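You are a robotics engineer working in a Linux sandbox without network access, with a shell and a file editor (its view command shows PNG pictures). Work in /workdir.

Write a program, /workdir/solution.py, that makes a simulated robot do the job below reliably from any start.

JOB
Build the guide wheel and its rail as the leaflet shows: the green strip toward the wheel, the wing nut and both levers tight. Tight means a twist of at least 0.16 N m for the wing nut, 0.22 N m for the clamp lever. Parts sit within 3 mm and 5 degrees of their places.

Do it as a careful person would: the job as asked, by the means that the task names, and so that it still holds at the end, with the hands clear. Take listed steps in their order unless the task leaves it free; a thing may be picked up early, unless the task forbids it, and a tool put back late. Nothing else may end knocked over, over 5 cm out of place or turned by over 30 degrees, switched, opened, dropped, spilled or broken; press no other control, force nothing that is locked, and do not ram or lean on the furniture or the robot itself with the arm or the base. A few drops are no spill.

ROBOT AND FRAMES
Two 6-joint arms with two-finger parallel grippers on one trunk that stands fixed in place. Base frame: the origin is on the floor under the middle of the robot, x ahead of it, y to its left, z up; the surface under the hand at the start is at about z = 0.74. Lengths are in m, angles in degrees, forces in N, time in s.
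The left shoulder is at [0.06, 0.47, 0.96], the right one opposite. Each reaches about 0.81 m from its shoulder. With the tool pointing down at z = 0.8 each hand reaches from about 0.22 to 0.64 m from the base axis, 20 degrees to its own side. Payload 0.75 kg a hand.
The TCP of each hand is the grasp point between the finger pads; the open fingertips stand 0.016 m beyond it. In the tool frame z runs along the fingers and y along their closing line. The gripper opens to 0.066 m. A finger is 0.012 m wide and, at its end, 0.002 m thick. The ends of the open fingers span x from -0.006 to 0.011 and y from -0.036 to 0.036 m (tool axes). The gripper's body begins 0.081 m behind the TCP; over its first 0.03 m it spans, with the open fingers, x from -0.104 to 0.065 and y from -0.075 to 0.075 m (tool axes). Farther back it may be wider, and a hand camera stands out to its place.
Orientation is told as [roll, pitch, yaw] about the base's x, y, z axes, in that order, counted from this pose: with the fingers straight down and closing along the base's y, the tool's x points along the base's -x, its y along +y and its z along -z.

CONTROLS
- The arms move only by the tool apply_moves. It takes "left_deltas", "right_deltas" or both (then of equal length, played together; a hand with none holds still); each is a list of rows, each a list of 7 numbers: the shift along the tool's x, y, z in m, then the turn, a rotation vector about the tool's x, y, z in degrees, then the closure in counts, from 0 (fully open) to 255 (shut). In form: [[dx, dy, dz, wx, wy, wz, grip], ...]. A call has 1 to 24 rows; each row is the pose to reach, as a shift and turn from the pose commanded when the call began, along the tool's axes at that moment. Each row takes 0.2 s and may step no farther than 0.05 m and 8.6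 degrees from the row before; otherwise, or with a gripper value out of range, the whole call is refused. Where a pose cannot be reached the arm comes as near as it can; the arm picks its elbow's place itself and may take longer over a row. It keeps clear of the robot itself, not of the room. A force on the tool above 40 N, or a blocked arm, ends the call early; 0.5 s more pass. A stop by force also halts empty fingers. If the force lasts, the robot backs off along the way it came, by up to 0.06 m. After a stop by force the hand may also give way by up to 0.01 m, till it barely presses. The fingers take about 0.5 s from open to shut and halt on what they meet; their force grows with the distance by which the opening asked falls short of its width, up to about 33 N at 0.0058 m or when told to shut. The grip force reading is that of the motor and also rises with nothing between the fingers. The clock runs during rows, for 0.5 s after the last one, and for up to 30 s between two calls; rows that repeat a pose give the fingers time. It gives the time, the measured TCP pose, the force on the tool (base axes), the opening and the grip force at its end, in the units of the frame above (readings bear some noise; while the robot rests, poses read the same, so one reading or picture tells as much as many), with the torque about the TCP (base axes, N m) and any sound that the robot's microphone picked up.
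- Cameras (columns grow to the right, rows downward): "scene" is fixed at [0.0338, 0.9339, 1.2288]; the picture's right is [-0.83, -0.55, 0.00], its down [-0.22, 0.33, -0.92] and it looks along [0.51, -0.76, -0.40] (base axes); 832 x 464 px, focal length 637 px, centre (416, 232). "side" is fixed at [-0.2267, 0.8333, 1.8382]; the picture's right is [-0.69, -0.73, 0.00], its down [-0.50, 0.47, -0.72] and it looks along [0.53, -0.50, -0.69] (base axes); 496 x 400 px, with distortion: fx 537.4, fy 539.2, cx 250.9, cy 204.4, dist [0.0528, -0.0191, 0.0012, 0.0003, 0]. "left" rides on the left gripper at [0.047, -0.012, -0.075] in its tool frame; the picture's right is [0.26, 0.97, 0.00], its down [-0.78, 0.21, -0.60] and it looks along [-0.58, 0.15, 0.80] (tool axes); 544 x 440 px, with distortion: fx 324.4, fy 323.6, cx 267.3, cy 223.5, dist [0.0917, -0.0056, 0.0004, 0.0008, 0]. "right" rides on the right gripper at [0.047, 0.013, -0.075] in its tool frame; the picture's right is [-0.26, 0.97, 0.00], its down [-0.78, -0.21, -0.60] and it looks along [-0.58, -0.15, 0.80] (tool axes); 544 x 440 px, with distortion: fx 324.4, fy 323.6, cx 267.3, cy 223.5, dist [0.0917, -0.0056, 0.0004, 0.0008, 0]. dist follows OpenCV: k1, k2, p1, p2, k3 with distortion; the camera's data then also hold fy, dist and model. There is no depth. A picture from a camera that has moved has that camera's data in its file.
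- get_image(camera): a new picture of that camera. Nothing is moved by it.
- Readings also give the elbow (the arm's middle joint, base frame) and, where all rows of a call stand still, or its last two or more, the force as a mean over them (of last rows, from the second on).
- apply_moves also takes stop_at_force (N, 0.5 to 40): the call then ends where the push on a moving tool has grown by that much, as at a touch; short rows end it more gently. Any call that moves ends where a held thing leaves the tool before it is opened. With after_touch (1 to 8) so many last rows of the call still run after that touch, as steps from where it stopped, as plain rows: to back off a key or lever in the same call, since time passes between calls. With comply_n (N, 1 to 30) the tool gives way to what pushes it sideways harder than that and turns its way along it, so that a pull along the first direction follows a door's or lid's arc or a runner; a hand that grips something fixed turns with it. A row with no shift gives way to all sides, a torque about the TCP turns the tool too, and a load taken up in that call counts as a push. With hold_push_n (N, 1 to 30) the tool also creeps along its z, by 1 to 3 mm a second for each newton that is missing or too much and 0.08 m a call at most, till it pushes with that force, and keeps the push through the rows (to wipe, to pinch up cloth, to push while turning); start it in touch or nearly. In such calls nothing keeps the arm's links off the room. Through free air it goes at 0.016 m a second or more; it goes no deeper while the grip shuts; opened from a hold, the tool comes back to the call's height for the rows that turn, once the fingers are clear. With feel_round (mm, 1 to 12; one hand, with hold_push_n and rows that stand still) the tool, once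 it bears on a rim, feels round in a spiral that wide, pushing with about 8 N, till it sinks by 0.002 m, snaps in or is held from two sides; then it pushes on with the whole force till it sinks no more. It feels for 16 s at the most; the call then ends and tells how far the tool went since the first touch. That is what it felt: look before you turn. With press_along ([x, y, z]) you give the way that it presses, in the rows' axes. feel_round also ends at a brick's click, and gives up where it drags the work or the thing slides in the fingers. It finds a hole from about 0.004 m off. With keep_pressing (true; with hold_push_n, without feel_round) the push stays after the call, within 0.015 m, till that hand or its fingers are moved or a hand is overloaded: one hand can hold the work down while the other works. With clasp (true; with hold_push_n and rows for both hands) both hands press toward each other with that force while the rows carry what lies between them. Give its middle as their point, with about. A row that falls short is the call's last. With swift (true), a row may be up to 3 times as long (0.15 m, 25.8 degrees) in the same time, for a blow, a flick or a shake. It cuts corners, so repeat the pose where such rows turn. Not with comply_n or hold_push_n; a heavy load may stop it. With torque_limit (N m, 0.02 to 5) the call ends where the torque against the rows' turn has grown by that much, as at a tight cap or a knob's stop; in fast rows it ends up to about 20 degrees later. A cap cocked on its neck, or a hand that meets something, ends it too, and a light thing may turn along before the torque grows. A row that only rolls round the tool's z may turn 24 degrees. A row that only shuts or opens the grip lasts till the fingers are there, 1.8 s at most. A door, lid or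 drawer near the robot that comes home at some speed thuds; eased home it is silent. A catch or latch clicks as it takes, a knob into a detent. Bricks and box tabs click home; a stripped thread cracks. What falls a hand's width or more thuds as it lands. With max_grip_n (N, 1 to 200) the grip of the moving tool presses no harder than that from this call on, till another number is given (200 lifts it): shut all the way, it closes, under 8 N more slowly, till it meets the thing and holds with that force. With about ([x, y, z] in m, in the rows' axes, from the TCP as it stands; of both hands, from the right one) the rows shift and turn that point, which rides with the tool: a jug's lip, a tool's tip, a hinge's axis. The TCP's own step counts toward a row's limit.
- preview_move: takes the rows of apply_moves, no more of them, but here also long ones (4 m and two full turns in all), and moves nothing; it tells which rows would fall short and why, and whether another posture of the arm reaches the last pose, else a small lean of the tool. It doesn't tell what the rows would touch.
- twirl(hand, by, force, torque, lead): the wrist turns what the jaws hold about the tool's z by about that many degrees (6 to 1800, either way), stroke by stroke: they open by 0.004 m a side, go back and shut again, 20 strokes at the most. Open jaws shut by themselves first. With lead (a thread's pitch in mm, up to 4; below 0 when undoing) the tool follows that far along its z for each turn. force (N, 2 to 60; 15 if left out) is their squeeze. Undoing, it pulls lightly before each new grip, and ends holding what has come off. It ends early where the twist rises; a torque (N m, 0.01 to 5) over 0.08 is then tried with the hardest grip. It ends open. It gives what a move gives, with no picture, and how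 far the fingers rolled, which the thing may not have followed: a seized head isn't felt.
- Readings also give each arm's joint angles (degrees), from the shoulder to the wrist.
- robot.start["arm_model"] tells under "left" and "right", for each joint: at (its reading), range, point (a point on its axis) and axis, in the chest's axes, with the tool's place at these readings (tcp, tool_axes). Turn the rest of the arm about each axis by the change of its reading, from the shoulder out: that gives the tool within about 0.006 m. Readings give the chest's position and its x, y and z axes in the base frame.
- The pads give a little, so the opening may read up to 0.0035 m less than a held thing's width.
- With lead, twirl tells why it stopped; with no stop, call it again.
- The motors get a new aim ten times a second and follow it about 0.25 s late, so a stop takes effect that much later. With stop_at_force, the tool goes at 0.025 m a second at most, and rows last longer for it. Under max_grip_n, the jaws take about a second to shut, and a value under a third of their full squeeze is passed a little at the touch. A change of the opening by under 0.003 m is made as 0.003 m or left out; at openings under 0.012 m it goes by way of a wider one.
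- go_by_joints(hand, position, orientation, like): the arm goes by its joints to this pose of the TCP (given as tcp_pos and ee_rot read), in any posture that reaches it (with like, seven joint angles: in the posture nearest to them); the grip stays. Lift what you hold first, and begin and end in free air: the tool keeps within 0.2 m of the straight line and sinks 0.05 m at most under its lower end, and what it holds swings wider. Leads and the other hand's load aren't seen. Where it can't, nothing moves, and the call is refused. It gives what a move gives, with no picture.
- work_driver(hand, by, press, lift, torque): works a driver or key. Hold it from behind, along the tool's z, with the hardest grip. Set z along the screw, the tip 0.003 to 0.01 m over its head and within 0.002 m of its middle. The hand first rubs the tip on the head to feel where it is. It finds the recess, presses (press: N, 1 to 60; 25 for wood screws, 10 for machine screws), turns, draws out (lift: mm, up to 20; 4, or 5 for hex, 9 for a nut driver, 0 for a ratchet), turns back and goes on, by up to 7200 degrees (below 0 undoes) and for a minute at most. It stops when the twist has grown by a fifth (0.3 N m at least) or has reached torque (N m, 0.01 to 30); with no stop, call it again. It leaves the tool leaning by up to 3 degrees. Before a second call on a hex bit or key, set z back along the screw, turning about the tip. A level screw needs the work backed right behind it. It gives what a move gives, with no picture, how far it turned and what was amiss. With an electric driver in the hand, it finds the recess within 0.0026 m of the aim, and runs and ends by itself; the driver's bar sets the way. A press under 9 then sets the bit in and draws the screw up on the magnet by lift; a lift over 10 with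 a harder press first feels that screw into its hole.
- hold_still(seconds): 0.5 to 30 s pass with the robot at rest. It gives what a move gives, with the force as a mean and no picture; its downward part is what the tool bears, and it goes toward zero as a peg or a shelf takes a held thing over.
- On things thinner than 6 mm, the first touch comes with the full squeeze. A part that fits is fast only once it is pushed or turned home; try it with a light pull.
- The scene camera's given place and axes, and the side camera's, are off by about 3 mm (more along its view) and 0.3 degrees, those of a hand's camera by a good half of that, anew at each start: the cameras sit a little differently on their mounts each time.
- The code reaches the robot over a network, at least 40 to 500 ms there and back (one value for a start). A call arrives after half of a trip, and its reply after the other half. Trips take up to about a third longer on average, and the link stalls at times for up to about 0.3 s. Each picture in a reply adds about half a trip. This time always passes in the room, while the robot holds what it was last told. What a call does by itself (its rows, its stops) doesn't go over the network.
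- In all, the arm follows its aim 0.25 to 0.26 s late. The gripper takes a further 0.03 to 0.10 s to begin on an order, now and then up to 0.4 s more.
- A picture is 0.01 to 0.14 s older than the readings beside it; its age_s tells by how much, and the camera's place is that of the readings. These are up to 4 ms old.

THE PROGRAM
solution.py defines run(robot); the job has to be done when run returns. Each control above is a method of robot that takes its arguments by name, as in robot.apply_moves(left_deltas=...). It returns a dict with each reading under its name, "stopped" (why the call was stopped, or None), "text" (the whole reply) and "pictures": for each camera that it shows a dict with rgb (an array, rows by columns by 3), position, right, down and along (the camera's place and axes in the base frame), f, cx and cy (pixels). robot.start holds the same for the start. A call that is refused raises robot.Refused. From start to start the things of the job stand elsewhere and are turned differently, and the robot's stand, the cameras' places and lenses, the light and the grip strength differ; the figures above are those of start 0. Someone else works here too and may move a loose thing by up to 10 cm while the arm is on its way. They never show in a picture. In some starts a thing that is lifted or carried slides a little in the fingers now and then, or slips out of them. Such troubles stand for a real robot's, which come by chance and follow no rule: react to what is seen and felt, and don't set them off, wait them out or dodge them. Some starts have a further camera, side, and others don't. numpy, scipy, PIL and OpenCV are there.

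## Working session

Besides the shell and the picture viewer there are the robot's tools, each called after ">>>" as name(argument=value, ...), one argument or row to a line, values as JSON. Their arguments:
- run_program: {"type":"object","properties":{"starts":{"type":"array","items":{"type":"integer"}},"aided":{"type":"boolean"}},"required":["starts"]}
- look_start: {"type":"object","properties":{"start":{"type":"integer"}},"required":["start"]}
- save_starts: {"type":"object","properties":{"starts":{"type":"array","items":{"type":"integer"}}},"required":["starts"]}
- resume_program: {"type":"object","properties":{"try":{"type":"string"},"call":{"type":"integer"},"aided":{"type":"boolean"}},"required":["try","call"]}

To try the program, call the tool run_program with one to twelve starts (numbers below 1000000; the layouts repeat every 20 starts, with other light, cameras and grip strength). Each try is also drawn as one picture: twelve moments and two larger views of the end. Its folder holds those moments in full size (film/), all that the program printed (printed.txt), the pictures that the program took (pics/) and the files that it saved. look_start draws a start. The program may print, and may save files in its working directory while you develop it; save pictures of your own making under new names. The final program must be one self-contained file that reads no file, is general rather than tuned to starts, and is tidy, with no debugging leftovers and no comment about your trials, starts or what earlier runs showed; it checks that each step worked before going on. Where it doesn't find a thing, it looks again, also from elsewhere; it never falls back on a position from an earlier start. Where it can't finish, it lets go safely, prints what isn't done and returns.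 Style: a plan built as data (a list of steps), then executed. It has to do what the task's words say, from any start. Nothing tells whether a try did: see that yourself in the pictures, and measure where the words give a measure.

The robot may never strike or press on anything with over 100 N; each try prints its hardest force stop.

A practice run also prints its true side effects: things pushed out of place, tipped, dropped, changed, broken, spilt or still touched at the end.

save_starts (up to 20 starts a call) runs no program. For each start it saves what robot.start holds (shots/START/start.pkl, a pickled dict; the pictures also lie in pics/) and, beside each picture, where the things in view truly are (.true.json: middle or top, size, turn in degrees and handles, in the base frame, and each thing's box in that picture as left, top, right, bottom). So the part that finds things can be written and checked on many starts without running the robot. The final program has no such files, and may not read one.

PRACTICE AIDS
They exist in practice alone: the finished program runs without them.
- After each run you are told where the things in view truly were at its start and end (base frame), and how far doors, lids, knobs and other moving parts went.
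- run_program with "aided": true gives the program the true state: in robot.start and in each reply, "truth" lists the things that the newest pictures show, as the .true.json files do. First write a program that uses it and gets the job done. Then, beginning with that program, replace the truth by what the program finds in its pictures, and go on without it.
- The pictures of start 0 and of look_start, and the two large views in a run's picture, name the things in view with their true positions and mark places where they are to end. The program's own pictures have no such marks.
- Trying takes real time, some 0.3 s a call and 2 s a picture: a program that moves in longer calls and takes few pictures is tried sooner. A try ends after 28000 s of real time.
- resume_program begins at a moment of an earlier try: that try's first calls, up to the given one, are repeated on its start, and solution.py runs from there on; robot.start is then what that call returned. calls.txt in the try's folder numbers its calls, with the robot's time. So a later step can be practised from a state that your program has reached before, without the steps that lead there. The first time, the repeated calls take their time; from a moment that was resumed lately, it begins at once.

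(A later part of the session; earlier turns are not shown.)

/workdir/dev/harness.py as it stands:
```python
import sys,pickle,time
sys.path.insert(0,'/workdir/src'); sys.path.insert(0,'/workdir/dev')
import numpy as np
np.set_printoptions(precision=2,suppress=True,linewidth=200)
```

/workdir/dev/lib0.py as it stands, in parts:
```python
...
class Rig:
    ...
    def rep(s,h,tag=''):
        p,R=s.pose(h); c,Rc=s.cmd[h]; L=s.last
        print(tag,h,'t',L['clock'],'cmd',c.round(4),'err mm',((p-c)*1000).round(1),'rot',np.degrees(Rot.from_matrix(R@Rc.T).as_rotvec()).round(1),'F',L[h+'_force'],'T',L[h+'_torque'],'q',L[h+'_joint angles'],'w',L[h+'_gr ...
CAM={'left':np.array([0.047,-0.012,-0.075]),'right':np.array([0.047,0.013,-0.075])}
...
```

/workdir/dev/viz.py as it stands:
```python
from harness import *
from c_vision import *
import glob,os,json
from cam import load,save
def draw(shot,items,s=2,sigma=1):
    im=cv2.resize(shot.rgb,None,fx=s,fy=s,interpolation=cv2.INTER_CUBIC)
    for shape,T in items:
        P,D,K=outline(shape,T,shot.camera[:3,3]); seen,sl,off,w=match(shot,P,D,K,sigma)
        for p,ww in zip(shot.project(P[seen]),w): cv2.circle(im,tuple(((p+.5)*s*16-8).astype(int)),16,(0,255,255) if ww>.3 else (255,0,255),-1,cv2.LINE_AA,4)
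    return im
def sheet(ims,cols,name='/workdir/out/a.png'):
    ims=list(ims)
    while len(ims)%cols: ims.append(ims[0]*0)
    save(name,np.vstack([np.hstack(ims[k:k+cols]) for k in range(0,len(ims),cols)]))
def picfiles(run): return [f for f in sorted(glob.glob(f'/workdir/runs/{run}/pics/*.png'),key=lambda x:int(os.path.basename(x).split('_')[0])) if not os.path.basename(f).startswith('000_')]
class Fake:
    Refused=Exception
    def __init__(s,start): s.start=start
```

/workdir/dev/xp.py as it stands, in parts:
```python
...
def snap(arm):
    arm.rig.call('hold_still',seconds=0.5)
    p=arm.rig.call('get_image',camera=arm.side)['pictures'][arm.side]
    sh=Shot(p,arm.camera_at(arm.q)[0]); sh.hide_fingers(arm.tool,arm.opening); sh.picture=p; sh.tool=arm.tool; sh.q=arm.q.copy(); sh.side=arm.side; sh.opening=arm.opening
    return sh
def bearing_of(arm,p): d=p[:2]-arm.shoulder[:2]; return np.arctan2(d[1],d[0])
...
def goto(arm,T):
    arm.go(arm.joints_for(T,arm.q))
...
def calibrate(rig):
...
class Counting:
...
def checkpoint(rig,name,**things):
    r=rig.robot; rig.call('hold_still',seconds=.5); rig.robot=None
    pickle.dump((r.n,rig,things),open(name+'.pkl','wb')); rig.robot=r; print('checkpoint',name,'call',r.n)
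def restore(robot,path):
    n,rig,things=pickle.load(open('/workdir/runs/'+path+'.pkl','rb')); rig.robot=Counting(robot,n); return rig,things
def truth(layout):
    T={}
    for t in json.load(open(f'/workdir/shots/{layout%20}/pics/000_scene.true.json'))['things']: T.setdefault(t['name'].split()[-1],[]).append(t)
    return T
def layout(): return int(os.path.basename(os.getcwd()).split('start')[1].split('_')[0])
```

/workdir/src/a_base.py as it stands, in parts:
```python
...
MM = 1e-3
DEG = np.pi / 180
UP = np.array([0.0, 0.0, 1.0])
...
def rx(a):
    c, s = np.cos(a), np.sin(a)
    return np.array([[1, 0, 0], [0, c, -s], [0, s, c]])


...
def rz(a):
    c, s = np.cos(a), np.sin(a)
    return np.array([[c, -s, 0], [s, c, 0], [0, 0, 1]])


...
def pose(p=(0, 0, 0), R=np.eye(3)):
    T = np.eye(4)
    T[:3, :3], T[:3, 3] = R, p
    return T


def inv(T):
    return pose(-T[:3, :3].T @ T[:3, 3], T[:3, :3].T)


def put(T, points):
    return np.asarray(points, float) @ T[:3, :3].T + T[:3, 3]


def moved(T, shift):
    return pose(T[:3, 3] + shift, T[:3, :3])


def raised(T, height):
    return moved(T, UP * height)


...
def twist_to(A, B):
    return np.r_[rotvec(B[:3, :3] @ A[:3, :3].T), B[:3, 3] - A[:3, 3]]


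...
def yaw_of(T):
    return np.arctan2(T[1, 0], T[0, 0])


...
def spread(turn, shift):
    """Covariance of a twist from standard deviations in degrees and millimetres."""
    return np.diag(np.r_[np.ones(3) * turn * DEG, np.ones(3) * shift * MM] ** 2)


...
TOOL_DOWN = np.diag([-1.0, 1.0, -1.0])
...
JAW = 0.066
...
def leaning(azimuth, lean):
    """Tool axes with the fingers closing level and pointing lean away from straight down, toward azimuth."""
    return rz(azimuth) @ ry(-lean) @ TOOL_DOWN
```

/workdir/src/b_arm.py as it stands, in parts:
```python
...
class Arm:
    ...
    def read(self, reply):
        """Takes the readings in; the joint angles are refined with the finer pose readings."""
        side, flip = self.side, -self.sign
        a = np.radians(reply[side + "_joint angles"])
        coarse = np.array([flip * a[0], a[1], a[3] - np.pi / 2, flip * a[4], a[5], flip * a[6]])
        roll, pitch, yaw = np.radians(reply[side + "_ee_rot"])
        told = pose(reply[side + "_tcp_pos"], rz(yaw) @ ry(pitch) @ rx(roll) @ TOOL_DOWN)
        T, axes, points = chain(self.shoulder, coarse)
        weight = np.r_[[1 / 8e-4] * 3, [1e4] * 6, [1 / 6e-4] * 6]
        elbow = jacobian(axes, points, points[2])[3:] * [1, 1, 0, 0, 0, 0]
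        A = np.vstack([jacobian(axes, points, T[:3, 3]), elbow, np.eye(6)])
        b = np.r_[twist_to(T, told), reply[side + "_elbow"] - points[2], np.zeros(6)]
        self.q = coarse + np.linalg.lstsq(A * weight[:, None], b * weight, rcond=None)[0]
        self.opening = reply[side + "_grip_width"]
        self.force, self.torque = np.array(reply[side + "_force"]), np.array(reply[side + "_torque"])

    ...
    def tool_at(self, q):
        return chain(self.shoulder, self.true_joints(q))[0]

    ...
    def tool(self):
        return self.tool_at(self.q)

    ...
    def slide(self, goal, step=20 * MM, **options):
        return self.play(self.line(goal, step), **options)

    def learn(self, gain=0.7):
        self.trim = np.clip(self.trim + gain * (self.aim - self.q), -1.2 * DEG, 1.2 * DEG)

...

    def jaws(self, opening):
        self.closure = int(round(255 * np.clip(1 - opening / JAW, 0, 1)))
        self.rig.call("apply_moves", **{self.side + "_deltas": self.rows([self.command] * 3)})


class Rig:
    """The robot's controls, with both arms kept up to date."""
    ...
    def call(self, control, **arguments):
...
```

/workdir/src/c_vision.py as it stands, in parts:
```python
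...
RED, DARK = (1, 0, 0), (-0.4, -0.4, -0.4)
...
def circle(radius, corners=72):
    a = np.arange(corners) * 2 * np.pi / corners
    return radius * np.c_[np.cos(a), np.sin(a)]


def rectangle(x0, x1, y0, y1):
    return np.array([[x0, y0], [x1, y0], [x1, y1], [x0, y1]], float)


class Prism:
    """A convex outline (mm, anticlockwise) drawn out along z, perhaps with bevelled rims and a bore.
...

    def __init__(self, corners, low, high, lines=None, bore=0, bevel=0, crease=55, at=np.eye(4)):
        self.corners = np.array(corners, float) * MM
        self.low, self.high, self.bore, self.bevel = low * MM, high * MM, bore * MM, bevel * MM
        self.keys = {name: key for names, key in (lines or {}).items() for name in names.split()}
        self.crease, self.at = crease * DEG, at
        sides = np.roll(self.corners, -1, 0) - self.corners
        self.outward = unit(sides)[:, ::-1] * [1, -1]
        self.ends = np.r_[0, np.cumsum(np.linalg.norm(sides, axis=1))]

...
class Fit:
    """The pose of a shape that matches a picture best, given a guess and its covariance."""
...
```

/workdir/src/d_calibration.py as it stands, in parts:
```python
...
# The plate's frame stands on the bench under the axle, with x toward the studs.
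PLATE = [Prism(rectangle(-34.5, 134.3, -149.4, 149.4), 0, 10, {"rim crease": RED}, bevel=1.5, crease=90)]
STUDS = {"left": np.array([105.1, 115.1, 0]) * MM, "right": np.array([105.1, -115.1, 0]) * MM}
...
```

View /workdir/out/a.png

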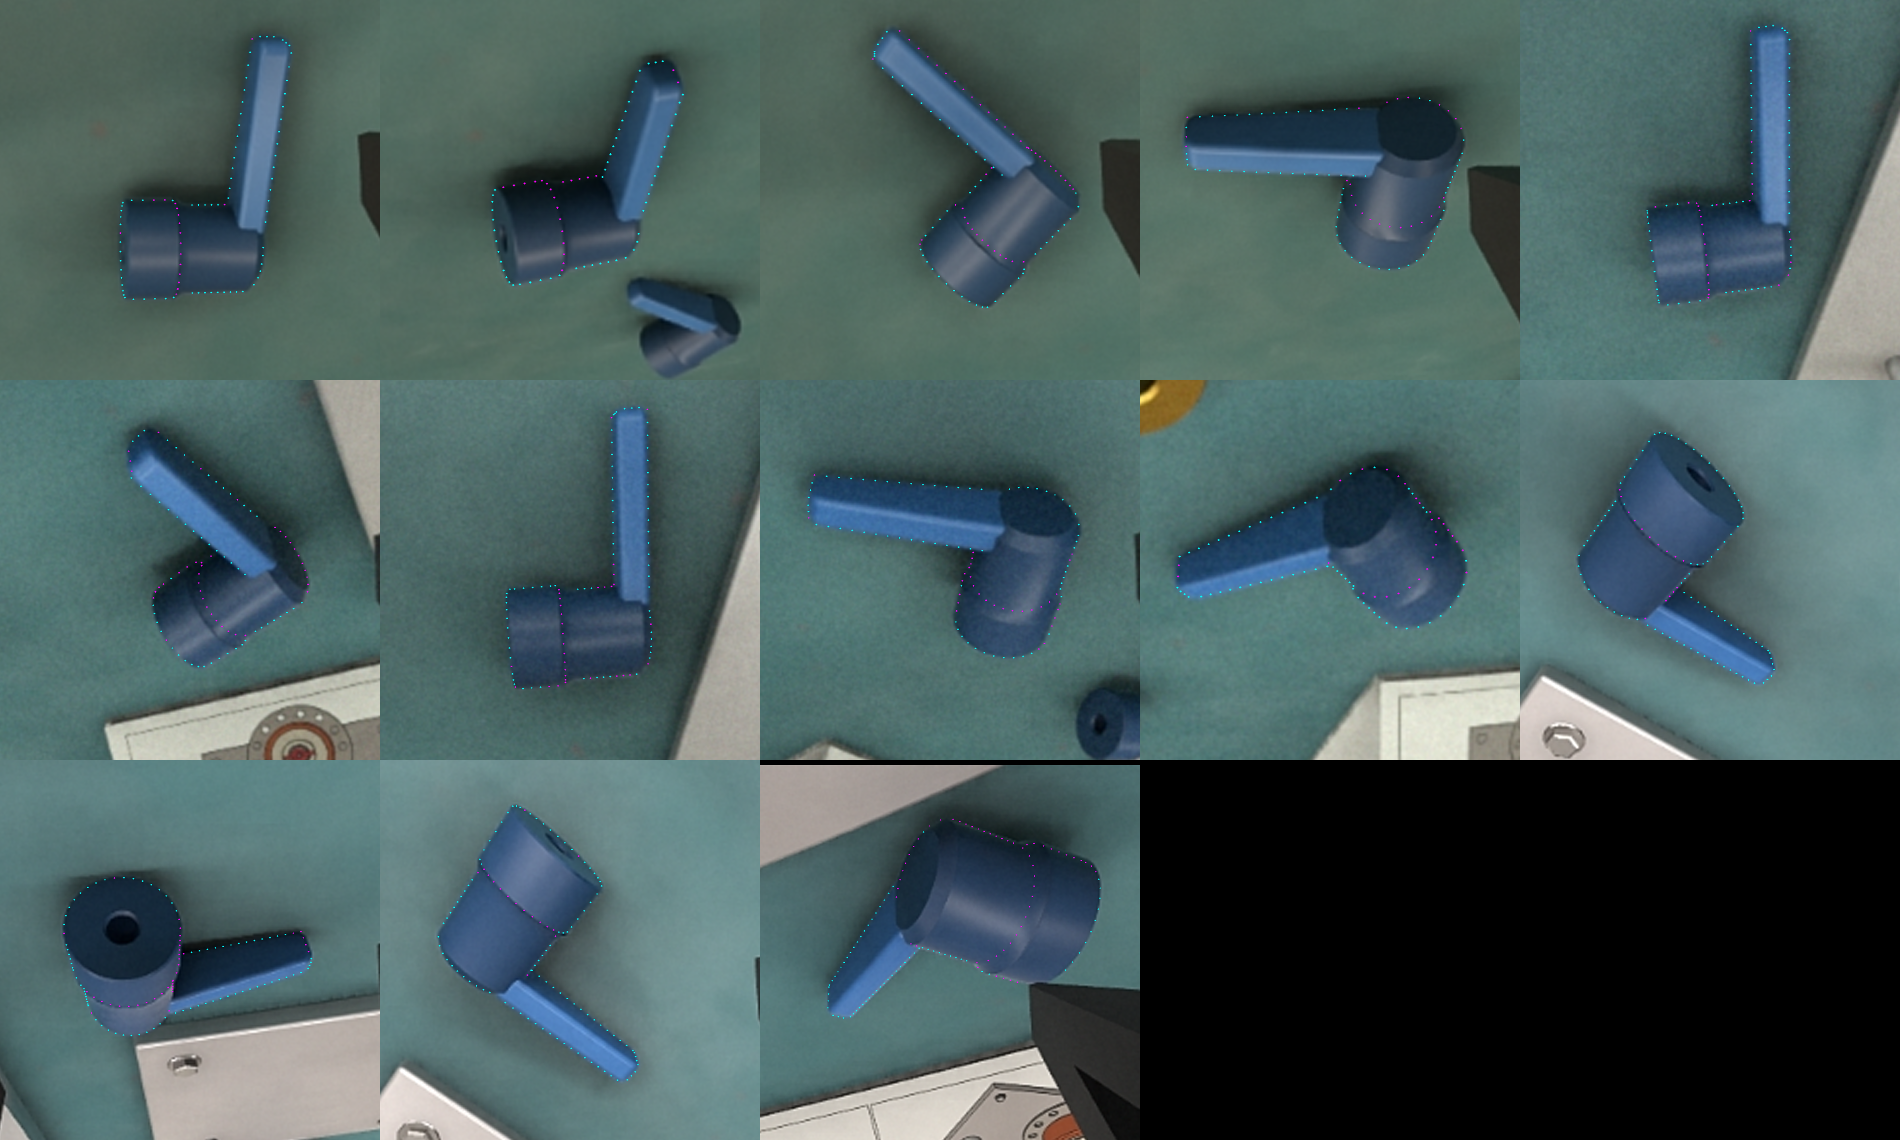

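```bash
cd /workdir; sed -i 's/bore=0, bevel=0, crease=55/bore=0, bevel=0, crease=90/' src/c_vision.py; sed -i 's/bevel=1.5, crease=90/bevel=1.5/' src/d_calibration.py
cat > src/e_parts.py <<'E'
from d_calibration import *  # DEV


# ---------------------------------------------------------------- the parts

FACE, SILHOUETTE = "rim crease bore", "rim foot sides"
SCARLET, BLUE = (0.8, -0.8, 0), (0, -1.1, 0.85)
WING = [[10, 4.4], [23.6, 10.4], [23.6, 22.8], [21.1, 24.8], [4, 16.9]]
HOLE = 0.115

# Each frame stands in the middle of the part's underside, as it is fitted.
SHAPES = {
    "bush": [Prism(circle(15.85), 0, 14.2, {"crease bore": RED, "rim": (0.6, 0, -0.6), "foot sides": (0, 0, -1)}, 6.45, 1)],
    "disc": [Prism(circle(79.8), 0, 3.5, {"rim crease": RED}, 6.3, 0.5),
             Prism(circle(33.8), 3.5, 6, None, 6.3),
             Prism(circle(15), 6, 50, {"crease bore": RED}, 6.3, 0.7)],
    "tyre": [Prism(circle(53.8), 0, 35.8, {SILHOUETTE: (0.7, 0, -0.7), "bore": RED}, 35.4, 3.6, 57)],
    "hub": [Prism(circle(35.2), 0, 20, {"foot sides": RED}, 16.4, 1),
            Prism(circle(44.2), 20, 24, {"rim crease": RED}, 16.4, 0.7),
            Prism(circle(25.9), 24, 37.2, {FACE: RED}, 16.4, 0.7)],
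    "bearing": [Prism(circle(15.7), 0, 15.9, {FACE: RED}, 6.4, 0.8),
                Prism(circle(13.4), 16.1, 16.2, {FACE: (-1, 0, 0)}, 8.9)],
    "spacer": [Prism(circle(11.9), 0, 11.9, {"crease bore": (1.5, 0, 0), SILHOUETTE: (0, -0.6, -0.6)}, 6.3, 0.7)],
    "nut": [Prism(circle(12), 0, 15.4, {SILHOUETTE: SCARLET, "crease bore": RED}, 4.1, 0.7),
            *[Prism(WING, -3, 3, {SILHOUETTE: SCARLET}, 0, 1, at=pose(R=rz(a) @ rx(np.pi / 2))) for a in (0, np.pi)]],
    "sleeve": [Prism(circle(16.35), 0, 42, {FACE: RED}, 4.6, 0.8)],
    "rail": [Prism(rectangle(-149.8, 149.8, -13.2, 12.8), 0, 15.8, {"rim crease": RED}, 0, 0.7),
             Prism([[-149.8, 12.8], [149.8, 12.8], [134.3, 21.8], [-134.3, 21.8]], 0, 15.4, {SILHOUETTE: (0, 0.8, -1)}),
             *[Prism(circle(5.6), 15.7, 15.8, {"bore": RED}, 4.6, at=pose([x, 0, 0])) for x in (HOLE, -HOLE)]],
    "lever": [Prism(circle(15.8), 0, 16, {SILHOUETTE: BLUE}, 4.2, 1),
              Prism(circle(14), 16, 42.9, {SILHOUETTE: BLUE}, 0, 4.5),
              Prism([[6, -9.1], [61.3, -5.6], [61.3, 5.6], [6, 9.1]], 34.1, 42.9, {SILHOUETTE: BLUE}, 0, 1.5)],
}
# How a lever lies on its side, with the handle along x.
LYING = pose([0, 0, 0.0175], rx(95 * DEG) @ rz(-7 * DEG))
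E
python3 - <<'E'
s=open('/workdir/src/b_arm.py').read()
a=s.index('    def learn('); b=s.index('    def jaws(')
s=s[:a]+'''    def nudge(self, shifts, **options):
        """Shifts the command through a row of offsets, with its orientation kept."""
        rows = self.rows([moved(self.command, shift) for shift in shifts])
        return self.rig.call("apply_moves", **{self.side + "_deltas": rows}, **options)["stopped"]

    def settle(self, goal, within=0.5 * MM, point=(0, 0, 0), tries=3):
        """Corrects in free air till the given point of the tool is plumb with where goal wants it."""
        for _ in range(tries):
            miss = (put(goal, point) - put(self.tool, point)) * [1, 1, 0]
            if np.linalg.norm(miss) < within:
                break
            self.nudge([miss])
        return put(goal, point) - put(self.tool, point)

'''+s[b:]
open('/workdir/src/b_arm.py','w').write(s)
E
cat > dev/xq.py <<'E'
from xp import *
from e_parts import *
from viz import draw,sheet,save
G0=np.array([0,0,6*MM])
def rep(arm,tag,goal=None):
    r=arm.rig.robot.last; h=arm.side; T=arm.tool
    print('%-10s'%tag,'n%d t%.0f'%(arm.rig.robot.n,r['clock']),'tcp',(T[:3,3]*1e3).round(1),'' if goal is None else 'err %s %s'%((twist_to(goal,T)[3:]*1e3).round(1),(twist_to(goal,T)[:3]/DEG).round(1)),'F',r[h+'_force'],'T',r[h+'_torque'],'w',r[h+'_grip_width'],r[h+'_finger_force'],r['stopped'] or '',r.get('sound',''),r.get('sounds',''))
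def tguess(cal,t):
    plate=cal.plate; a=yaw_of(plate); g=np.round((rz(-a)@plate[:3,3]-[.03,.04,0])/.05)*.05+[.03,.04,0]; c=put(plate,np.array(t['centre'])-g); c[2]=plate[2,3]
    T=pose(c,rz(t['yaw']*DEG+a))
    if t['name'].endswith('lever'): T=T@pose([-.023,.0215,0])@LYING
    return T
PICS=[]
def see(arm,name,T,cov,search,others=()):
    sh=snap(arm); f=Fit(sh,SHAPES[name],T,cov,search,others); PICS.append(draw(sh,[(SHAPES[name],f.pose)],1)); tw=twist_to(T,f.pose)
    print('   see',name,'%.2f/%d'%(f.score,f.count),(tw[:3]/DEG).round(1),(tw[3:]*1e3).round(1),'sd',(np.sqrt(np.diag(f.covariance))[3:]*1e3).round(2)); return f
def dump(cols=4):
    if PICS: sheet(PICS,cols,'sheet.png')
def back(T,d): return T@pose([0,0,-d])
def travel(arm,T,z=.95):
    now=arm.tool_at(arm.aim)
    if now[2,3]<z-.01:
        U=raised(now,z-now[2,3])
        arm.slide(U,40*MM)
    U=raised(T,max(0,z-T[2,3])); goto(arm,U)
    if U[2,3]>T[2,3]+1e-6: arm.slide(T,30*MM)
def pick(arm,name,T,R,point,opening=JAW,G=G0,sym=True):
    grasp=lambda T:pose(put(T,point)-R@G,R) if not sym else pose(T[:3,3]+point-R@G,R)
    travel(arm,back(grasp(T),.07))
    T=see(arm,name,T,spread([.3,.3,5] if name!='lever' else 3,[4,4,1.5]),10).pose
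    if opening<JAW: arm.jaws(opening)
    g=grasp(T); arm.slide(raised(g,.012),15*MM); arm.settle(g); arm.slide(g,4*MM); rep(arm,'at grasp',g)
    arm.jaws(0); rep(arm,'shut',g); held=inv(arm.tool)@T
    c=put(inv(arm.tool),put(g,G)); held[1,3]-=c[1]
    arm.slide(raised(g,.05),10*MM); rep(arm,'lifted',raised(g,.05))
    arm.held=held; recheck(arm,name)
def recheck(arm,name):
    arm.rig.call('hold_still',seconds=.5)
    B=np.kron(np.eye(2),arm.tool[:3,:3]); f=see(arm,name,arm.tool@arm.held,B@spread([1,2,1],[1.5,.7,1.5])@B.T,6); arm.held=inv(arm.tool)@f.pose
    print('   held',(arm.held[:3,3]*1e3).round(1),'tilt',(f.pose[:2,2]/DEG).round(1))
def placed(arm,target,az):
    "tool pose that holds the part upright at target with the tool pointing toward az"
    H=inv(arm.held); d=H[:2,1]; return pose(target,rz(az+np.pi/2-np.arctan2(d[1],d[0])))@H
def insert(arm,name,post,tip,seat,az,bias=np.zeros(3),release=True,opening=JAW):
    g=lambda z:placed(arm,post+UP*z+bias,az)
    travel(arm,g(tip+.03),.97); recheck(arm,name); pt=arm.held[:3,3]
    arm.slide(g(tip+.008),8*MM); arm.settle(g(tip),point=pt); rep(arm,'above',g(tip))
    z=tip+.008
    for z2 in [z for z in (tip-.006,tip-.016,tip-.028,tip-.05,tip-.08) if z>seat+.004]+[seat-.003]:
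        arm.slide(g(z2),4*MM); rep(arm,'z %.0f'%(z2*1e3),g(z2))
        if arm.tool[2,3]-g(z2)[2,3]>.012: break
    print('   part at',(put(arm.tool,pt)-post)*1e3)
    see(arm,name,arm.tool@arm.held,spread(2,2),6)
    if release:
        arm.load=0; arm.jaws(opening); rep(arm,'open'); arm.slide(back(raised(g(seat),.01),.05),10*MM); rep(arm,'away')
        f=see(arm,name,pose(post+UP*seat,(g(seat)@arm.held)[:3,:3]),spread(1,2),8)
E
cat > solution.py <<'E'
import sys; sys.path.insert(0,'/workdir/dev')
from xq import *
def run(robot):
    rig=Rig(Counting(robot)); cal=calibrate(rig); checkpoint(rig,'cal',cal=cal); tr=truth(layout()); axle=cal.plate[:3,3]
    try:
        arm=rig.arms['right']; T=tguess(cal,tr['bush'][0])
        pick(arm,'bush',T,leaning(bearing_of(arm,T[:3,3]),36*DEG),[0,0,.017])
        checkpoint(rig,'bush_up',cal=cal)
        insert(arm,'bush',axle,.128,.023,bearing_of(arm,axle))
        travel(arm,pose([.3,-.45,1],TOOL_DOWN)); checkpoint(rig,'bush',cal=cal)
        arm=rig.arms['left']; T=tguess(cal,tr['disc'][0])
        pick(arm,'disc',T,leaning(bearing_of(arm,T[:3,3]),30*DEG),[0,0,.04])
        checkpoint(rig,'disc_up',cal=cal)
        insert(arm,'disc',axle,.128,.037,bearing_of(arm,axle))
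        checkpoint(rig,'disc',cal=cal)
    finally: dump()
E
```

```text
(no output)
```

>>> run_program(
  starts=[6],
)

```text
start 6: the program ran to its end; ended at 202 s after 130 calls; force stops 0; side effects: none; picture: runs/013_start6/film.png
truly, at the start (base frame, m): bronze bush middle [0.538, -0.392, 0.747], turned -93.0 degrees; wheel disc middle [0.343, 0.253, 0.765], turned -130.0 degrees; wheel tyre middle [0.548, 0.269, 0.758], turned -176.0 degrees; wheel hub middle [0.673, 0.432, 0.759], turned -154.0 degrees; ball bearing middle [0.367, -0.364, 0.748], turned -95.0 degrees; black spacer middle [0.391, 0.467, 0.746], turned 11.0 degrees; guide rail middle [0.487, -0.24, 0.748], turned -2.0 degrees; post sleeve middle [0.658, -0.442, 0.761], turned -178.0 degrees; post sleeve middle [0.463, -0.376, 0.761], turned -100.0 degrees; wing nut middle [0.489, 0.461, 0.752], turned 56.0 degrees; clamp lever middle [0.331, -0.134, 0.752], turned 89.0 degrees; clamp lever middle [0.612, -0.079, 0.752], turned -42.0 degrees
truly, at the end (base frame, m): bronze bush middle [0.43, -0.01, 0.771], turned -53.0 degrees; wheel disc middle [0.43, -0.01, 0.803], turned -147.0 degrees; wheel tyre middle [0.548, 0.269, 0.758], turned -176.0 degrees; wheel hub middle [0.673, 0.432, 0.759], turned -154.0 degrees; ball bearing middle [0.367, -0.364, 0.748], turned -95.0 degrees; black spacer middle [0.391, 0.467, 0.746], turned 11.0 degrees; guide rail middle [0.487, -0.24, 0.748], turned -2.0 degrees; post sleeve middle [0.658, -0.442, 0.761], turned -178.0 degrees; post sleeve middle [0.463, -0.376, 0.761], turned -100.0 degrees; wing nut middle [0.489, 0.461, 0.752], turned 56.0 degrees; clamp lever middle [0.331, -0.134, 0.752], turned 89.0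 degrees; clamp lever middle [0.612, -0.079, 0.752], turned -42.0 degrees; leaflet middle [0.802, -0.094, 0.873], turned -91.0 degrees
  0.6 -0.1] [-0.2 -0.1  0.1] sd [0.24 0.22 0.18]
open       n86 t136 tcp [425.  -15.  784.6]  F [-6.1, -8.4, 5.2] T [-0.15, 0.17, -0.05] w 0.0661 0.1   
away       n87 t138 tcp [405.8 -37.3 837.4]  F [7.5, 10.8, -7.5] T [0.17, -0.22, 0.04] w 0.0661 0.1   
   see bush 0.64/90 [-0.3  0.3 -0. ] [-0.1  0.1  0.9] sd [0.38 0.37 0.41]
checkpoint bush call 92
   see disc 0.86/139 [0.1 0.3 0.1] [ 0.5 -0.4  0.1] sd [0.2  0.11 0.15]
at grasp   n101 t158 tcp [339.2 254.2 784.7] err [-0.7  1.  -0.7] [ 0.1  0.3 -0.1] F [2.4, -0.4, 5.4] T [0.18, 0.21, -0.05] w 0.0661 0.1   
shut       n102 t160 tcp [339.2 254.1 784.4] err [-0.7  0.9 -0.9] [ 0.1 -0.1  0. ] F [-1.2, 1.7, 1.8] T [-0.16, -0.37, -0.03] w 0.0318 25.9   
lifted     n103 t162 tcp [336.3 256.1 829.3] err [-3.6  2.9 -6.1] [0.9 1.  0.1] F [0.4, 1.2, -15.1] T [-0.17, -0.16, 0.04] w 0.0318 25.7   
   see disc 0.77/102 [-0.4 -0.5  0. ] [ 1.3 -0.8  0. ] sd [0.19 0.14 0.08]
   held [17.8  0.  41.2] tilt [ 0.8 -0.6]
checkpoint disc_up call 107
   see disc 0.54/102 [ 0.1  0.1 -0.1] [ 0.   0.1 -0.8] sd [0.21 0.21 0.09]
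   held [17.9  0.  41.2] tilt [ 0.9 -1. ]
above      n117 t180 tcp [425.2  -8.8 907.2] err [ 1.1 -0.9 -5.5] [1.3 1.1 0. ] F [-10.8, 13.3, -5.1] T [-0.21, -0.14, -0.01] w 0.0318 25.5   
z 122      n118 t182 tcp [423.9  -6.9 895.9] err [ -0.1   1.1 -10.8] [0.8 0.9 0.1] F [6.7, -9.3, -0.6] T [0.2, 0.07, -0.04] w 0.0318 26.1   
z 112      n119 t183 tcp [423.7  -6.5 891.7] err [-0.3  1.4 -5. ] [0.4 0.6 0. ] F [1.8, -2.8, 1.1] T [0.22, 0.11, -0.02] w 0.0318 25.9   
z 100      n120 t185 tcp [424.1  -6.8 882.1] err [ 0.1  1.2 -2.5] [ 0.3  0.4 -0. ] F [2.0, -1.9, 2.7] T [0.26, 0.13, 0.0] w 0.0318 25.9   
z 78       n121 t187 tcp [424.6  -7.8 860.5] err [ 0.5  0.2 -2.2] [ 0.1  0.3 -0.1] F [3.1, -4.6, 0.8] T [0.24, 0.14, 0.01] w 0.0318 26.2   
z 48       n122 t189 tcp [424.4  -7.5 830.3] err [ 0.4  0.4 -2.4] [-0.   0.   0.4] F [3.2, -4.4, 0.2] T [0.22, 0.21, 0.04] w 0.0315 25.4   
z 34       n123 t191 tcp [425.1  -8.1 822.7] err [ 1.  -0.2  4. ] [-0.3 -0.2  0.4] F [0.8, 0.8, 9.3] T [0.22, 0.32, -0.04] w 0.0315 26.1   
   part at [ 1.22 -0.44 38.04]
   see disc 0.34/99 [ 0.4 -0.7 -0. ] [-1.   1.7  0.9] sd [0.33 0.45 0.24]
open       n126 t196 tcp [425.5  -7.9 822.6]  F [1.9, -1.7, 0.1] T [0.15, 0.19, 0.02] w 0.0655 0.1   
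away       n127 t198 tcp [409.8  11.7 875. ]  F [9.9, -12.4, -4.5] T [-0.26, -0.1, 0.0] w 0.0655 0.1   
   see disc 0.15/141 [0.5 0.2 0. ] [-0.3  0.1 -0. ] sd [0.28 0.21 0.23]
checkpoint disc call 130
```

```bash
cd /workdir; head -28 runs/013_start6/printed.txt; sed -n 50,58p runs/013_start6/calls.txt | cut -c1-200
```

```text
0.95/129 0.95/155 0.91/127 0.92/130 0.93/144 0.93/148 0.92/143 0.88/120 0.97/132 0.90/130 0.96/157 0.94/145 0.93/130 0.89/149 0.88/119 0.94/145
[427.24 -11.71 740.08] -0.3245140229763934
checkpoint cal call 52
   see bush 0.87/85 [0.  0.1 0.2] [0.9 0.5 0.4] sd [0.54 0.1  0.41]
at grasp   n61 t98 tcp [ 530.3 -393.9  761.7] err [-0.2  0.5 -0.6] [-0.2  0.  -0.1] F [-6.2, -1.1, 5.2] T [-0.01, 0.33, -0.07] w 0.0661 0.0   
shut       n62 t100 tcp [ 530.9 -393.3  761.6] err [ 0.4  1.1 -0.7] [-0.1  0.  -0. ] F [-6.7, -2.3, 4.8] T [-0.03, 0.05, 0.1] w 0.0304 25.6   
lifted     n63 t102 tcp [ 528.9 -392.6  810.2] err [-1.6  1.8 -2.1] [0.  0.2 0.4] F [0.3, 0.6, -9.7] T [0.08, -0.23, -0.09] w 0.0304 25.6   
   see bush 0.82/95 [ 0.   0.3 -0. ] [0.3 0.1 0.7] sd [0.3  0.09 0.15]
   held [ 9.9  0.1 18.6] tilt [ 0.5 -0.1]
checkpoint bush_up call 67
   see bush 0.67/99 [-0.5  0.4  0. ] [ 0.2 -0.1 -4.8] sd [0.24 0.23 0.17]
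   held [12.4  0.1 22.1] tilt [0.5 0.6]
above      n77 t120 tcp [425.5 -14.5 895.1] err [ 0.4 -0.1  1.9] [-0.6  0.5  0.2] F [-7.9, -10.8, -0.2] T [0.24, -0.23, -0.03] w 0.0304 24.6   
z 122      n78 t122 tcp [425.7 -14.8 885.9] err [ 0.6 -0.4 -1.3] [-0.3  0.1  0. ] F [1.1, 1.4, 3.9] T [-0.27, 0.19, 0.02] w 0.0304 25.0   
z 112      n79 t123 tcp [424.5 -15.2 876.6] err [-0.6 -0.8 -0.6] [-0.2  0.1  0.1] F [2.3, 1.3, 3.7] T [-0.23, 0.19, -0.04] w 0.0304 24.9   
z 100      n80 t125 tcp [424.5 -15.3 863.9] err [-0.6 -0.9 -1.2] [-0.3  0.1  0.1] F [1.4, 0.3, 3.9] T [-0.22, 0.24, -0.06] w 0.0304 25.1   
z 78       n81 t127 tcp [424.9 -14.8 842.1] err [-0.2 -0.4 -1.1] [-0.3  0.1  0.1] F [0.9, 0.9, 4.2] T [-0.22, 0.21, -0.03] w 0.0304 24.9   
z 48       n82 t130 tcp [424.7 -14.8 811.7] err [-0.3 -0.4 -1.5] [-0.3  0.1  0.1] F [2.6, 1.3, 4.0] T [-0.26, 0.16, 0.0] w 0.0304 25.6   
z 20       n83 t132 tcp [425.1 -14.6 789.3] err [-0.  -0.2  4.1] [ 0.1  0.  -0. ] F [-9.8, -12.9, 12.7] T [-0.4, 0.25, 0.07] w 0.0304 25.2   
   part at [-0.05 -0.17 24.12]
   see bush 0.56/100 [-0.5  0.6 -0.1] [-0.2 -0.1  0.1] sd [0.24 0.22 0.18]
open       n86 t136 tcp [425.  -15.  784.6]  F [-6.1, -8.4, 5.2] T [-0.15, 0.17, -0.05] w 0.0661 0.1   
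away       n87 t138 tcp [405.8 -37.3 837.4]  F [7.5, 10.8, -7.5] T [0.17, -0.22, 0.04] w 0.0661 0.1   
   see bush 0.64/90 [-0.3  0.3 -0. ] [-0.1  0.1  0.9] sd [0.38 0.37 0.41]
checkpoint bush call 92
   see disc 0.86/139 [0.1 0.3 0.1] [ 0.5 -0.4  0.1] sd [0.2  0.11 0.15]
at grasp   n101 t158 tcp [339.2 254.2 784.7] err [-0.7  1.  -0.7] [ 0.1  0.3 -0.1] F [2.4, -0.4, 5.4] T [0.18, 0.21, -0.05] w 0.0661 0.1   
shut       n102 t160 tcp [339.2 254.1 784.4] err [-0.7  0.9 -0.9] [ 0.1 -0.1  0. ] F [-1.2, 1.7, 1.8] T [-0.16, -0.37, -0.03] w 0.0318 25.9   
50 79.8 s get_image
51 84.0 s go_by_joints
52 85.5 s hold_still
53 87.7 s go_by_joints
54 89.7 s apply_moves
55 91.1 s hold_still
56 91.4 s get_image
57 93.6 s apply_moves
58 94.6 s apply_moves
```

View /workdir/runs/013_start6/sheet.png

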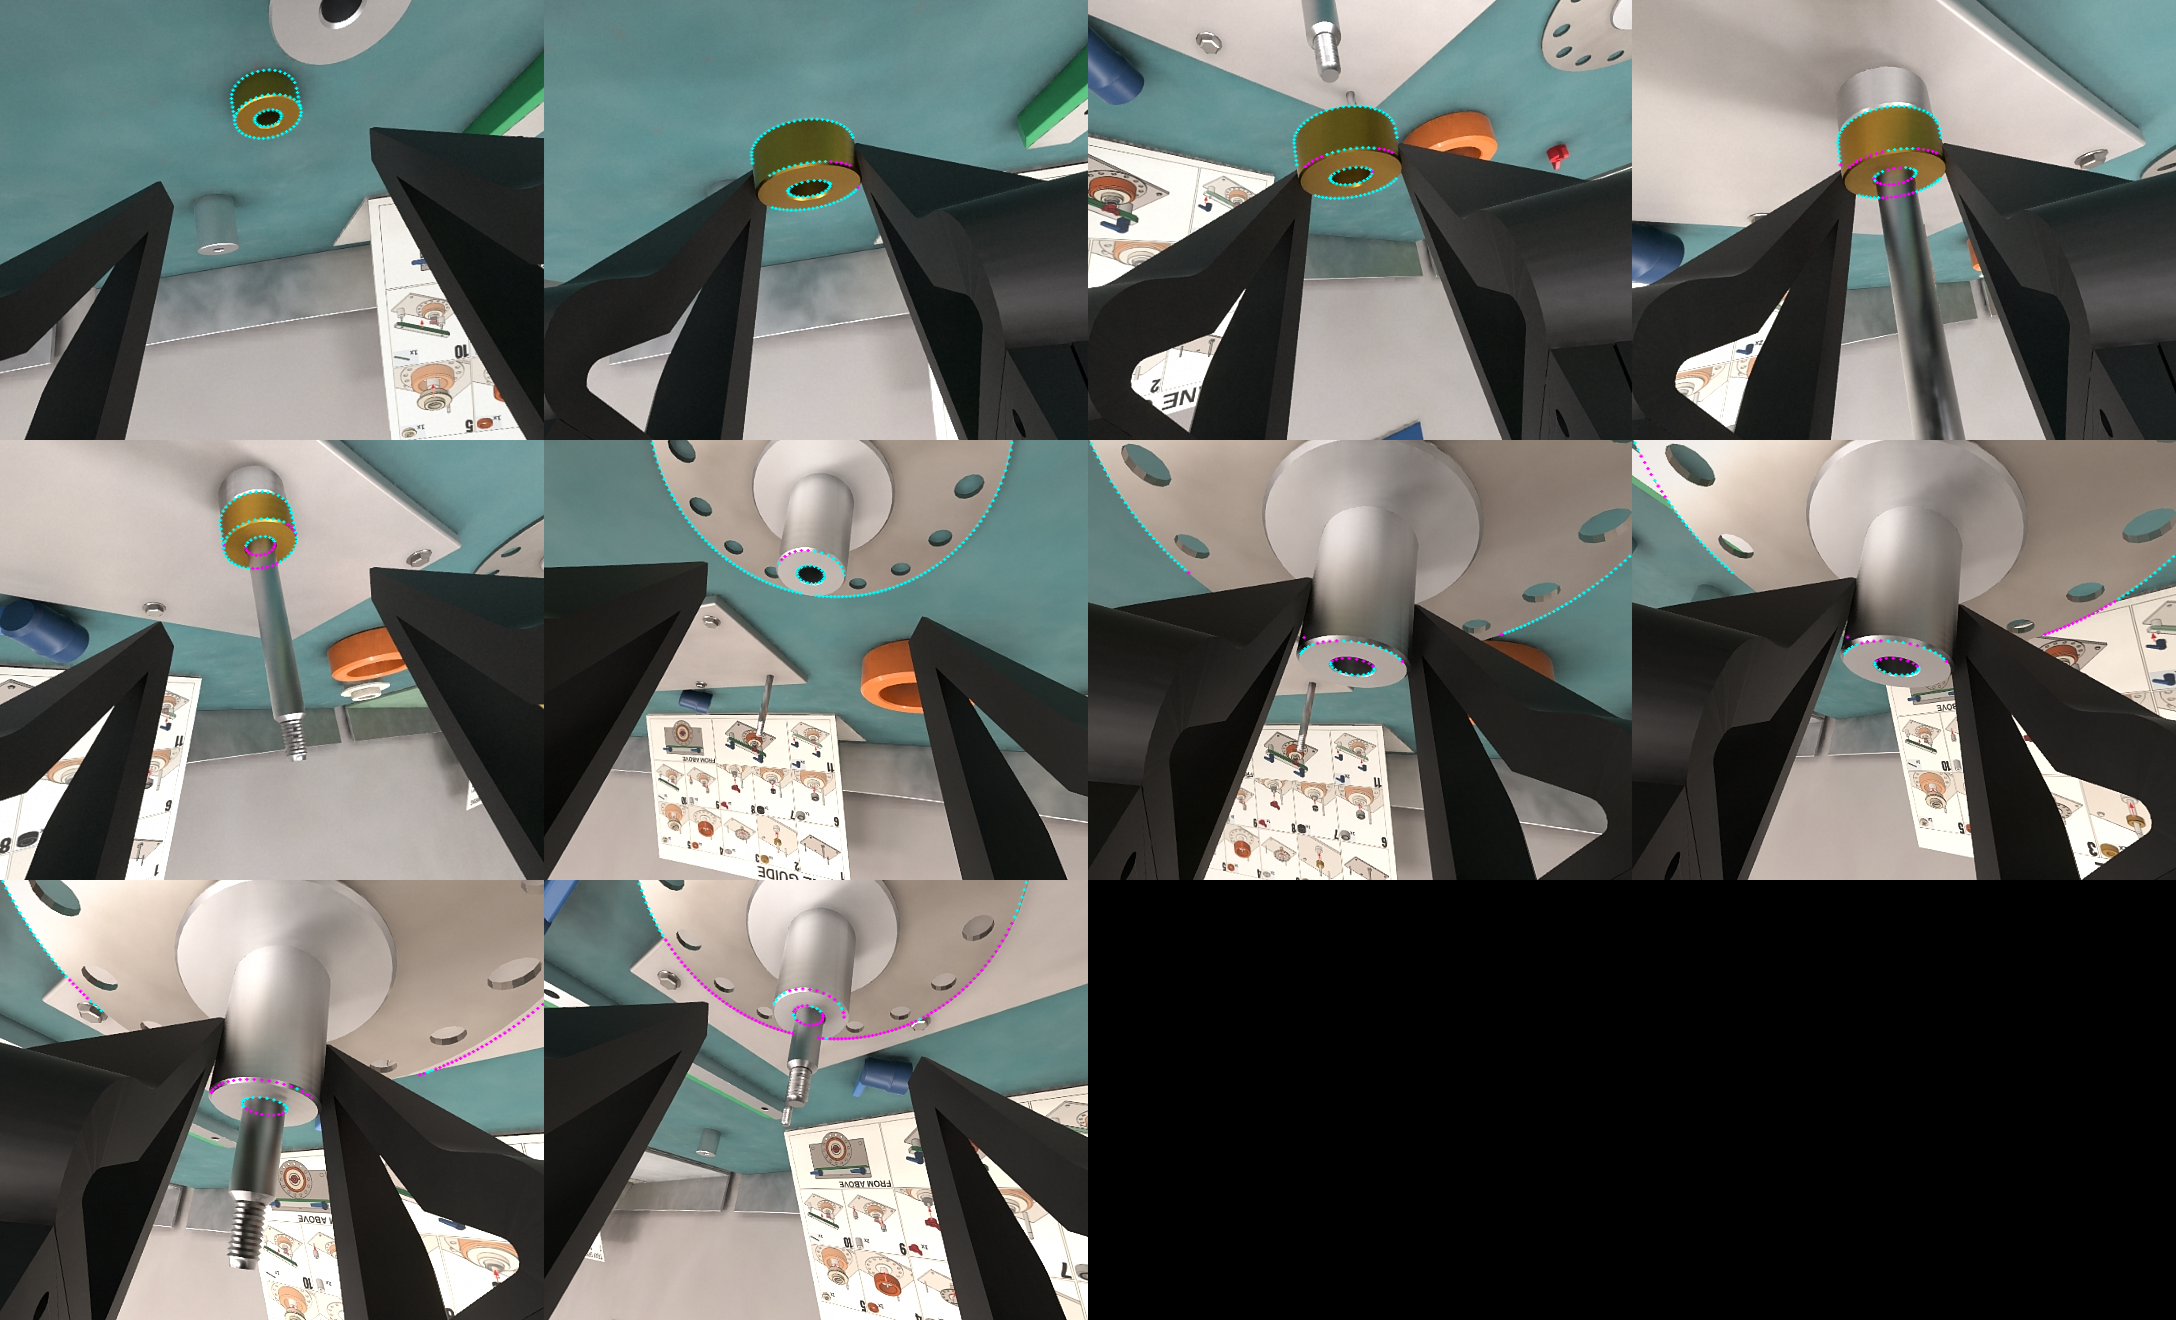

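```bash
cd /workdir; cat > solution.py <<'E'
import sys; sys.path.insert(0,'/workdir/dev')
from xq import *
def run(robot):
    rig,th=restore(robot,'013_start6/disc'); cal=th['cal']; tr=truth(6); axle=cal.plate[:3,3]; L,Rr=rig.arms['left'],rig.arms['right']
    try:
        arm=L; T=tguess(cal,tr['tyre'][0]); R=leaning(bearing_of(arm,T[:3,3]),40*DEG)
        pick(arm,'tyre',T,R,R[:,1]*.0447+UP*.031,opening=.036)
        insert(arm,'tyre',axle,.128,.0415,bearing_of(arm,axle),opening=.027)
        arm.jaws(JAW); checkpoint(rig,'tyre',cal=cal)
        T=tguess(cal,tr['hub'][0]); R=leaning(bearing_of(arm,T[:3,3]),30*DEG)
        pick(arm,'hub',T,R,UP*.040)
        insert(arm,'hub',axle,.128,.057,bearing_of(arm,axle))
        travel(arm,pose([.3,.45,1],TOOL_DOWN)); checkpoint(rig,'hub',cal=cal)
        arm=Rr; T=tguess(cal,tr['bearing'][0]); R=leaning(bearing_of(arm,T[:3,3]),25*DEG)
        pick(arm,'bearing',T,R,UP*.019)
        insert(arm,'bearing',axle,.128,.086,bearing_of(arm,axle))
        travel(arm,pose([.3,-.45,1],TOOL_DOWN)); checkpoint(rig,'bearing',cal=cal)
        arm=L; T=tguess(cal,tr['spacer'][0]); R=leaning(bearing_of(arm,T[:3,3]),25*DEG)
        pick(arm,'spacer',T,R,UP*.0155)
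        insert(arm,'spacer',axle,.128,.102,bearing_of(arm,axle))
        checkpoint(rig,'spacer',cal=cal)
    finally: dump(5)
E
```

```text
(no output)
```

>>> resume_program(
  try="013_start6",
  call=130,
)

```text
start 6: the program ran to its end; ended at 414 s after 144 calls; force stops 0; side effects: none; picture: runs/014_start6/film.png
truly, at the start (base frame, m): bronze bush middle [0.538, -0.392, 0.747], turned -93.0 degrees; wheel disc middle [0.343, 0.253, 0.765], turned -130.0 degrees; wheel tyre middle [0.548, 0.269, 0.758], turned -176.0 degrees; wheel hub middle [0.673, 0.432, 0.759], turned -154.0 degrees; ball bearing middle [0.367, -0.364, 0.748], turned -95.0 degrees; black spacer middle [0.391, 0.467, 0.746], turned 11.0 degrees; guide rail middle [0.487, -0.24, 0.748], turned -2.0 degrees; post sleeve middle [0.658, -0.442, 0.761], turned -178.0 degrees; post sleeve middle [0.463, -0.376, 0.761], turned -100.0 degrees; wing nut middle [0.489, 0.461, 0.752], turned 56.0 degrees; clamp lever middle [0.331, -0.134, 0.752], turned 89.0 degrees; clamp lever middle [0.612, -0.079, 0.752], turned -42.0 degrees
truly, at the end (base frame, m): bronze bush middle [0.43, -0.01, 0.771], turned -53.0 degrees; wheel disc middle [0.43, -0.01, 0.803], turned -148.0 degrees; wheel tyre middle [0.43, -0.01, 0.799], turned 152.0 degrees; wheel hub middle [0.431, -0.011, 0.816], turned 159.0 degrees; ball bearing middle [0.43, -0.01, 0.836], turned -61.0 degrees; black spacer middle [0.43, -0.01, 0.85], turned -40.0 degrees; guide rail middle [0.487, -0.24, 0.748], turned -2.0 degrees; post sleeve middle [0.658, -0.442, 0.761], turned -178.0 degrees; post sleeve middle [0.463, -0.376, 0.761], turned -100.0 degrees; wing nut middle [0.489, 0.461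, 0.752], turned 56.0 degrees; clamp lever middle [0.331, -0.134, 0.752], turned 89.0 degrees; clamp lever middle [0.612, -0.079, 0.752], turned -42.0 degrees; leaflet middle [0.802, -0.094, 0.873], turned -91.0 degrees
 err [-0.  -0.  -0.5] [0.1 0.3 0. ] F [1.0, 1.9, 4.3] T [-0.18, 0.17, 0.0] w 0.0308 25.8   
z 100      n230 t350 tcp [425.9 -13.1 864.1] err [-0.2  0.  -0.4] [0.1 0.3 0. ] F [1.9, 1.2, 3.2] T [-0.21, 0.19, -0.01] w 0.0308 26.6   
z 83       n231 t352 tcp [426.3 -12.8 853.2] err [0.2 0.3 5.7] [ 0.3  0.1 -0.1] F [0.7, -1.8, 12.1] T [-0.37, 0.36, 0.03] w 0.0308 26.0   
   part at [ 0.16  0.43 88.73]
   see bearing 0.51/142 [ 0.2 -0.1 -0.1] [ 0.1  0.2 -0.1] sd [0.45 0.44 0.35]
open       n234 t356 tcp [416.   -3.2 853.7]  F [-2.9, 0.1, 10.2] T [-0.4, 0.1, -0.1] w 0.0655 0.0   
away       n235 t358 tcp [412.3 -28.8 904.9]  F [9.9, 12.6, -3.0] T [0.2, -0.23, 0.05] w 0.0658 0.1   
   see bearing 0.38/117 [ 0.1 -0.2  0. ] [ 0.2 -0.7  2.3] sd [0.62 0.55 0.77]
checkpoint bearing call 240
   see spacer 0.84/71 [-0.   0.   0.3] [ 0.6 -0.1  0.3] sd [0.56 0.11 0.65]
at grasp   n249 t378 tcp [390.  465.2 761.6] err [ 1.  -0.3  0.3] [-0.1 -0.  -0.3] F [-2.9, -1.2, 5.8] T [-0.03, 0.27, 0.04] w 0.0661 0.0   
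shut       n250 t380 tcp [389.7 466.5 761. ] err [ 0.8  1.1 -0.3] [-0.1  0.  -0. ] F [-2.6, 1.4, 2.7] T [0.02, -0.2, -0.05] w 0.0224 25.9   
lifted     n251 t382 tcp [387.6 466.4 810.5] err [-1.3  0.9 -0.8] [-0.1  0.2  0.3] F [-1.2, 0.3, -9.5] T [-0.05, -0.24, 0.07] w 0.0224 25.9   
   see spacer 0.81/73 [-0.1 -0.1  0. ] [ 0.1 -0.2  0.2] sd [0.34 0.13 0.27]
   held [ 7.3 -0.  19.3] tilt [0.  0.1]
   see spacer 0.77/73 [0.1 0.1 0. ] [-0.2  0.  -0.6] sd [0.27 0.24 0.26]
   held [ 7.3 -0.  19.4] tilt [0.  0.1]
above      n264 t399 tcp [426.5 -10.  893. ] err [0.2 0.4 4.3] [ 0.   0.1 -0.3] F [-5.3, 7.5, 1.4] T [-0.11, -0.17, 0.02] w 0.0224 25.9   
z 122      n265 t401 tcp [426.3 -10.  882.3] err [ 0.1  0.5 -0.4] [-0.2 -0.  -0.3] F [1.4, -2.6, 4.5] T [0.25, 0.12, -0.04] w 0.0224 26.1   
z 112      n266 t402 tcp [426.6  -9.7 872.7] err [ 0.4  0.8 -0. ] [-0.  -0.2 -0.3] F [0.4, 1.4, 3.8] T [-0.07, 0.05, -0.02] w 0.0224 26.1   
z 99       n267 t404 tcp [426.8 -10.5 864.5] err [ 0.5 -0.   4.8] [ 0.1 -0.3 -0.3] F [0.1, -0.8, 13.0] T [0.27, 0.33, -0.01] w 0.0224 26.0   
   part at [  0.62   0.02 103.77]
   see spacer 0.39/71 [1.  1.6 0. ] [ 1.6 -1.5 -1.1] sd [0.7  0.62 0.6 ]
open       n270 t408 tcp [426.7 -10.4 864.5]  F [1.9, -2.8, -0.2] T [-0.02, 0.09, 0.01] w 0.0658 0.0   
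away       n271 t411 tcp [413.7   6.5 916.8]  F [10.6, -14.0, -2.8] T [-0.24, -0.13, 0.01] w 0.0658 0.1   
   see spacer 0.35/75 [0.  0.1 0. ] [ 0.3 -0.1  1.9] sd [0.55 0.57 0.81]
checkpoint spacer call 274
```

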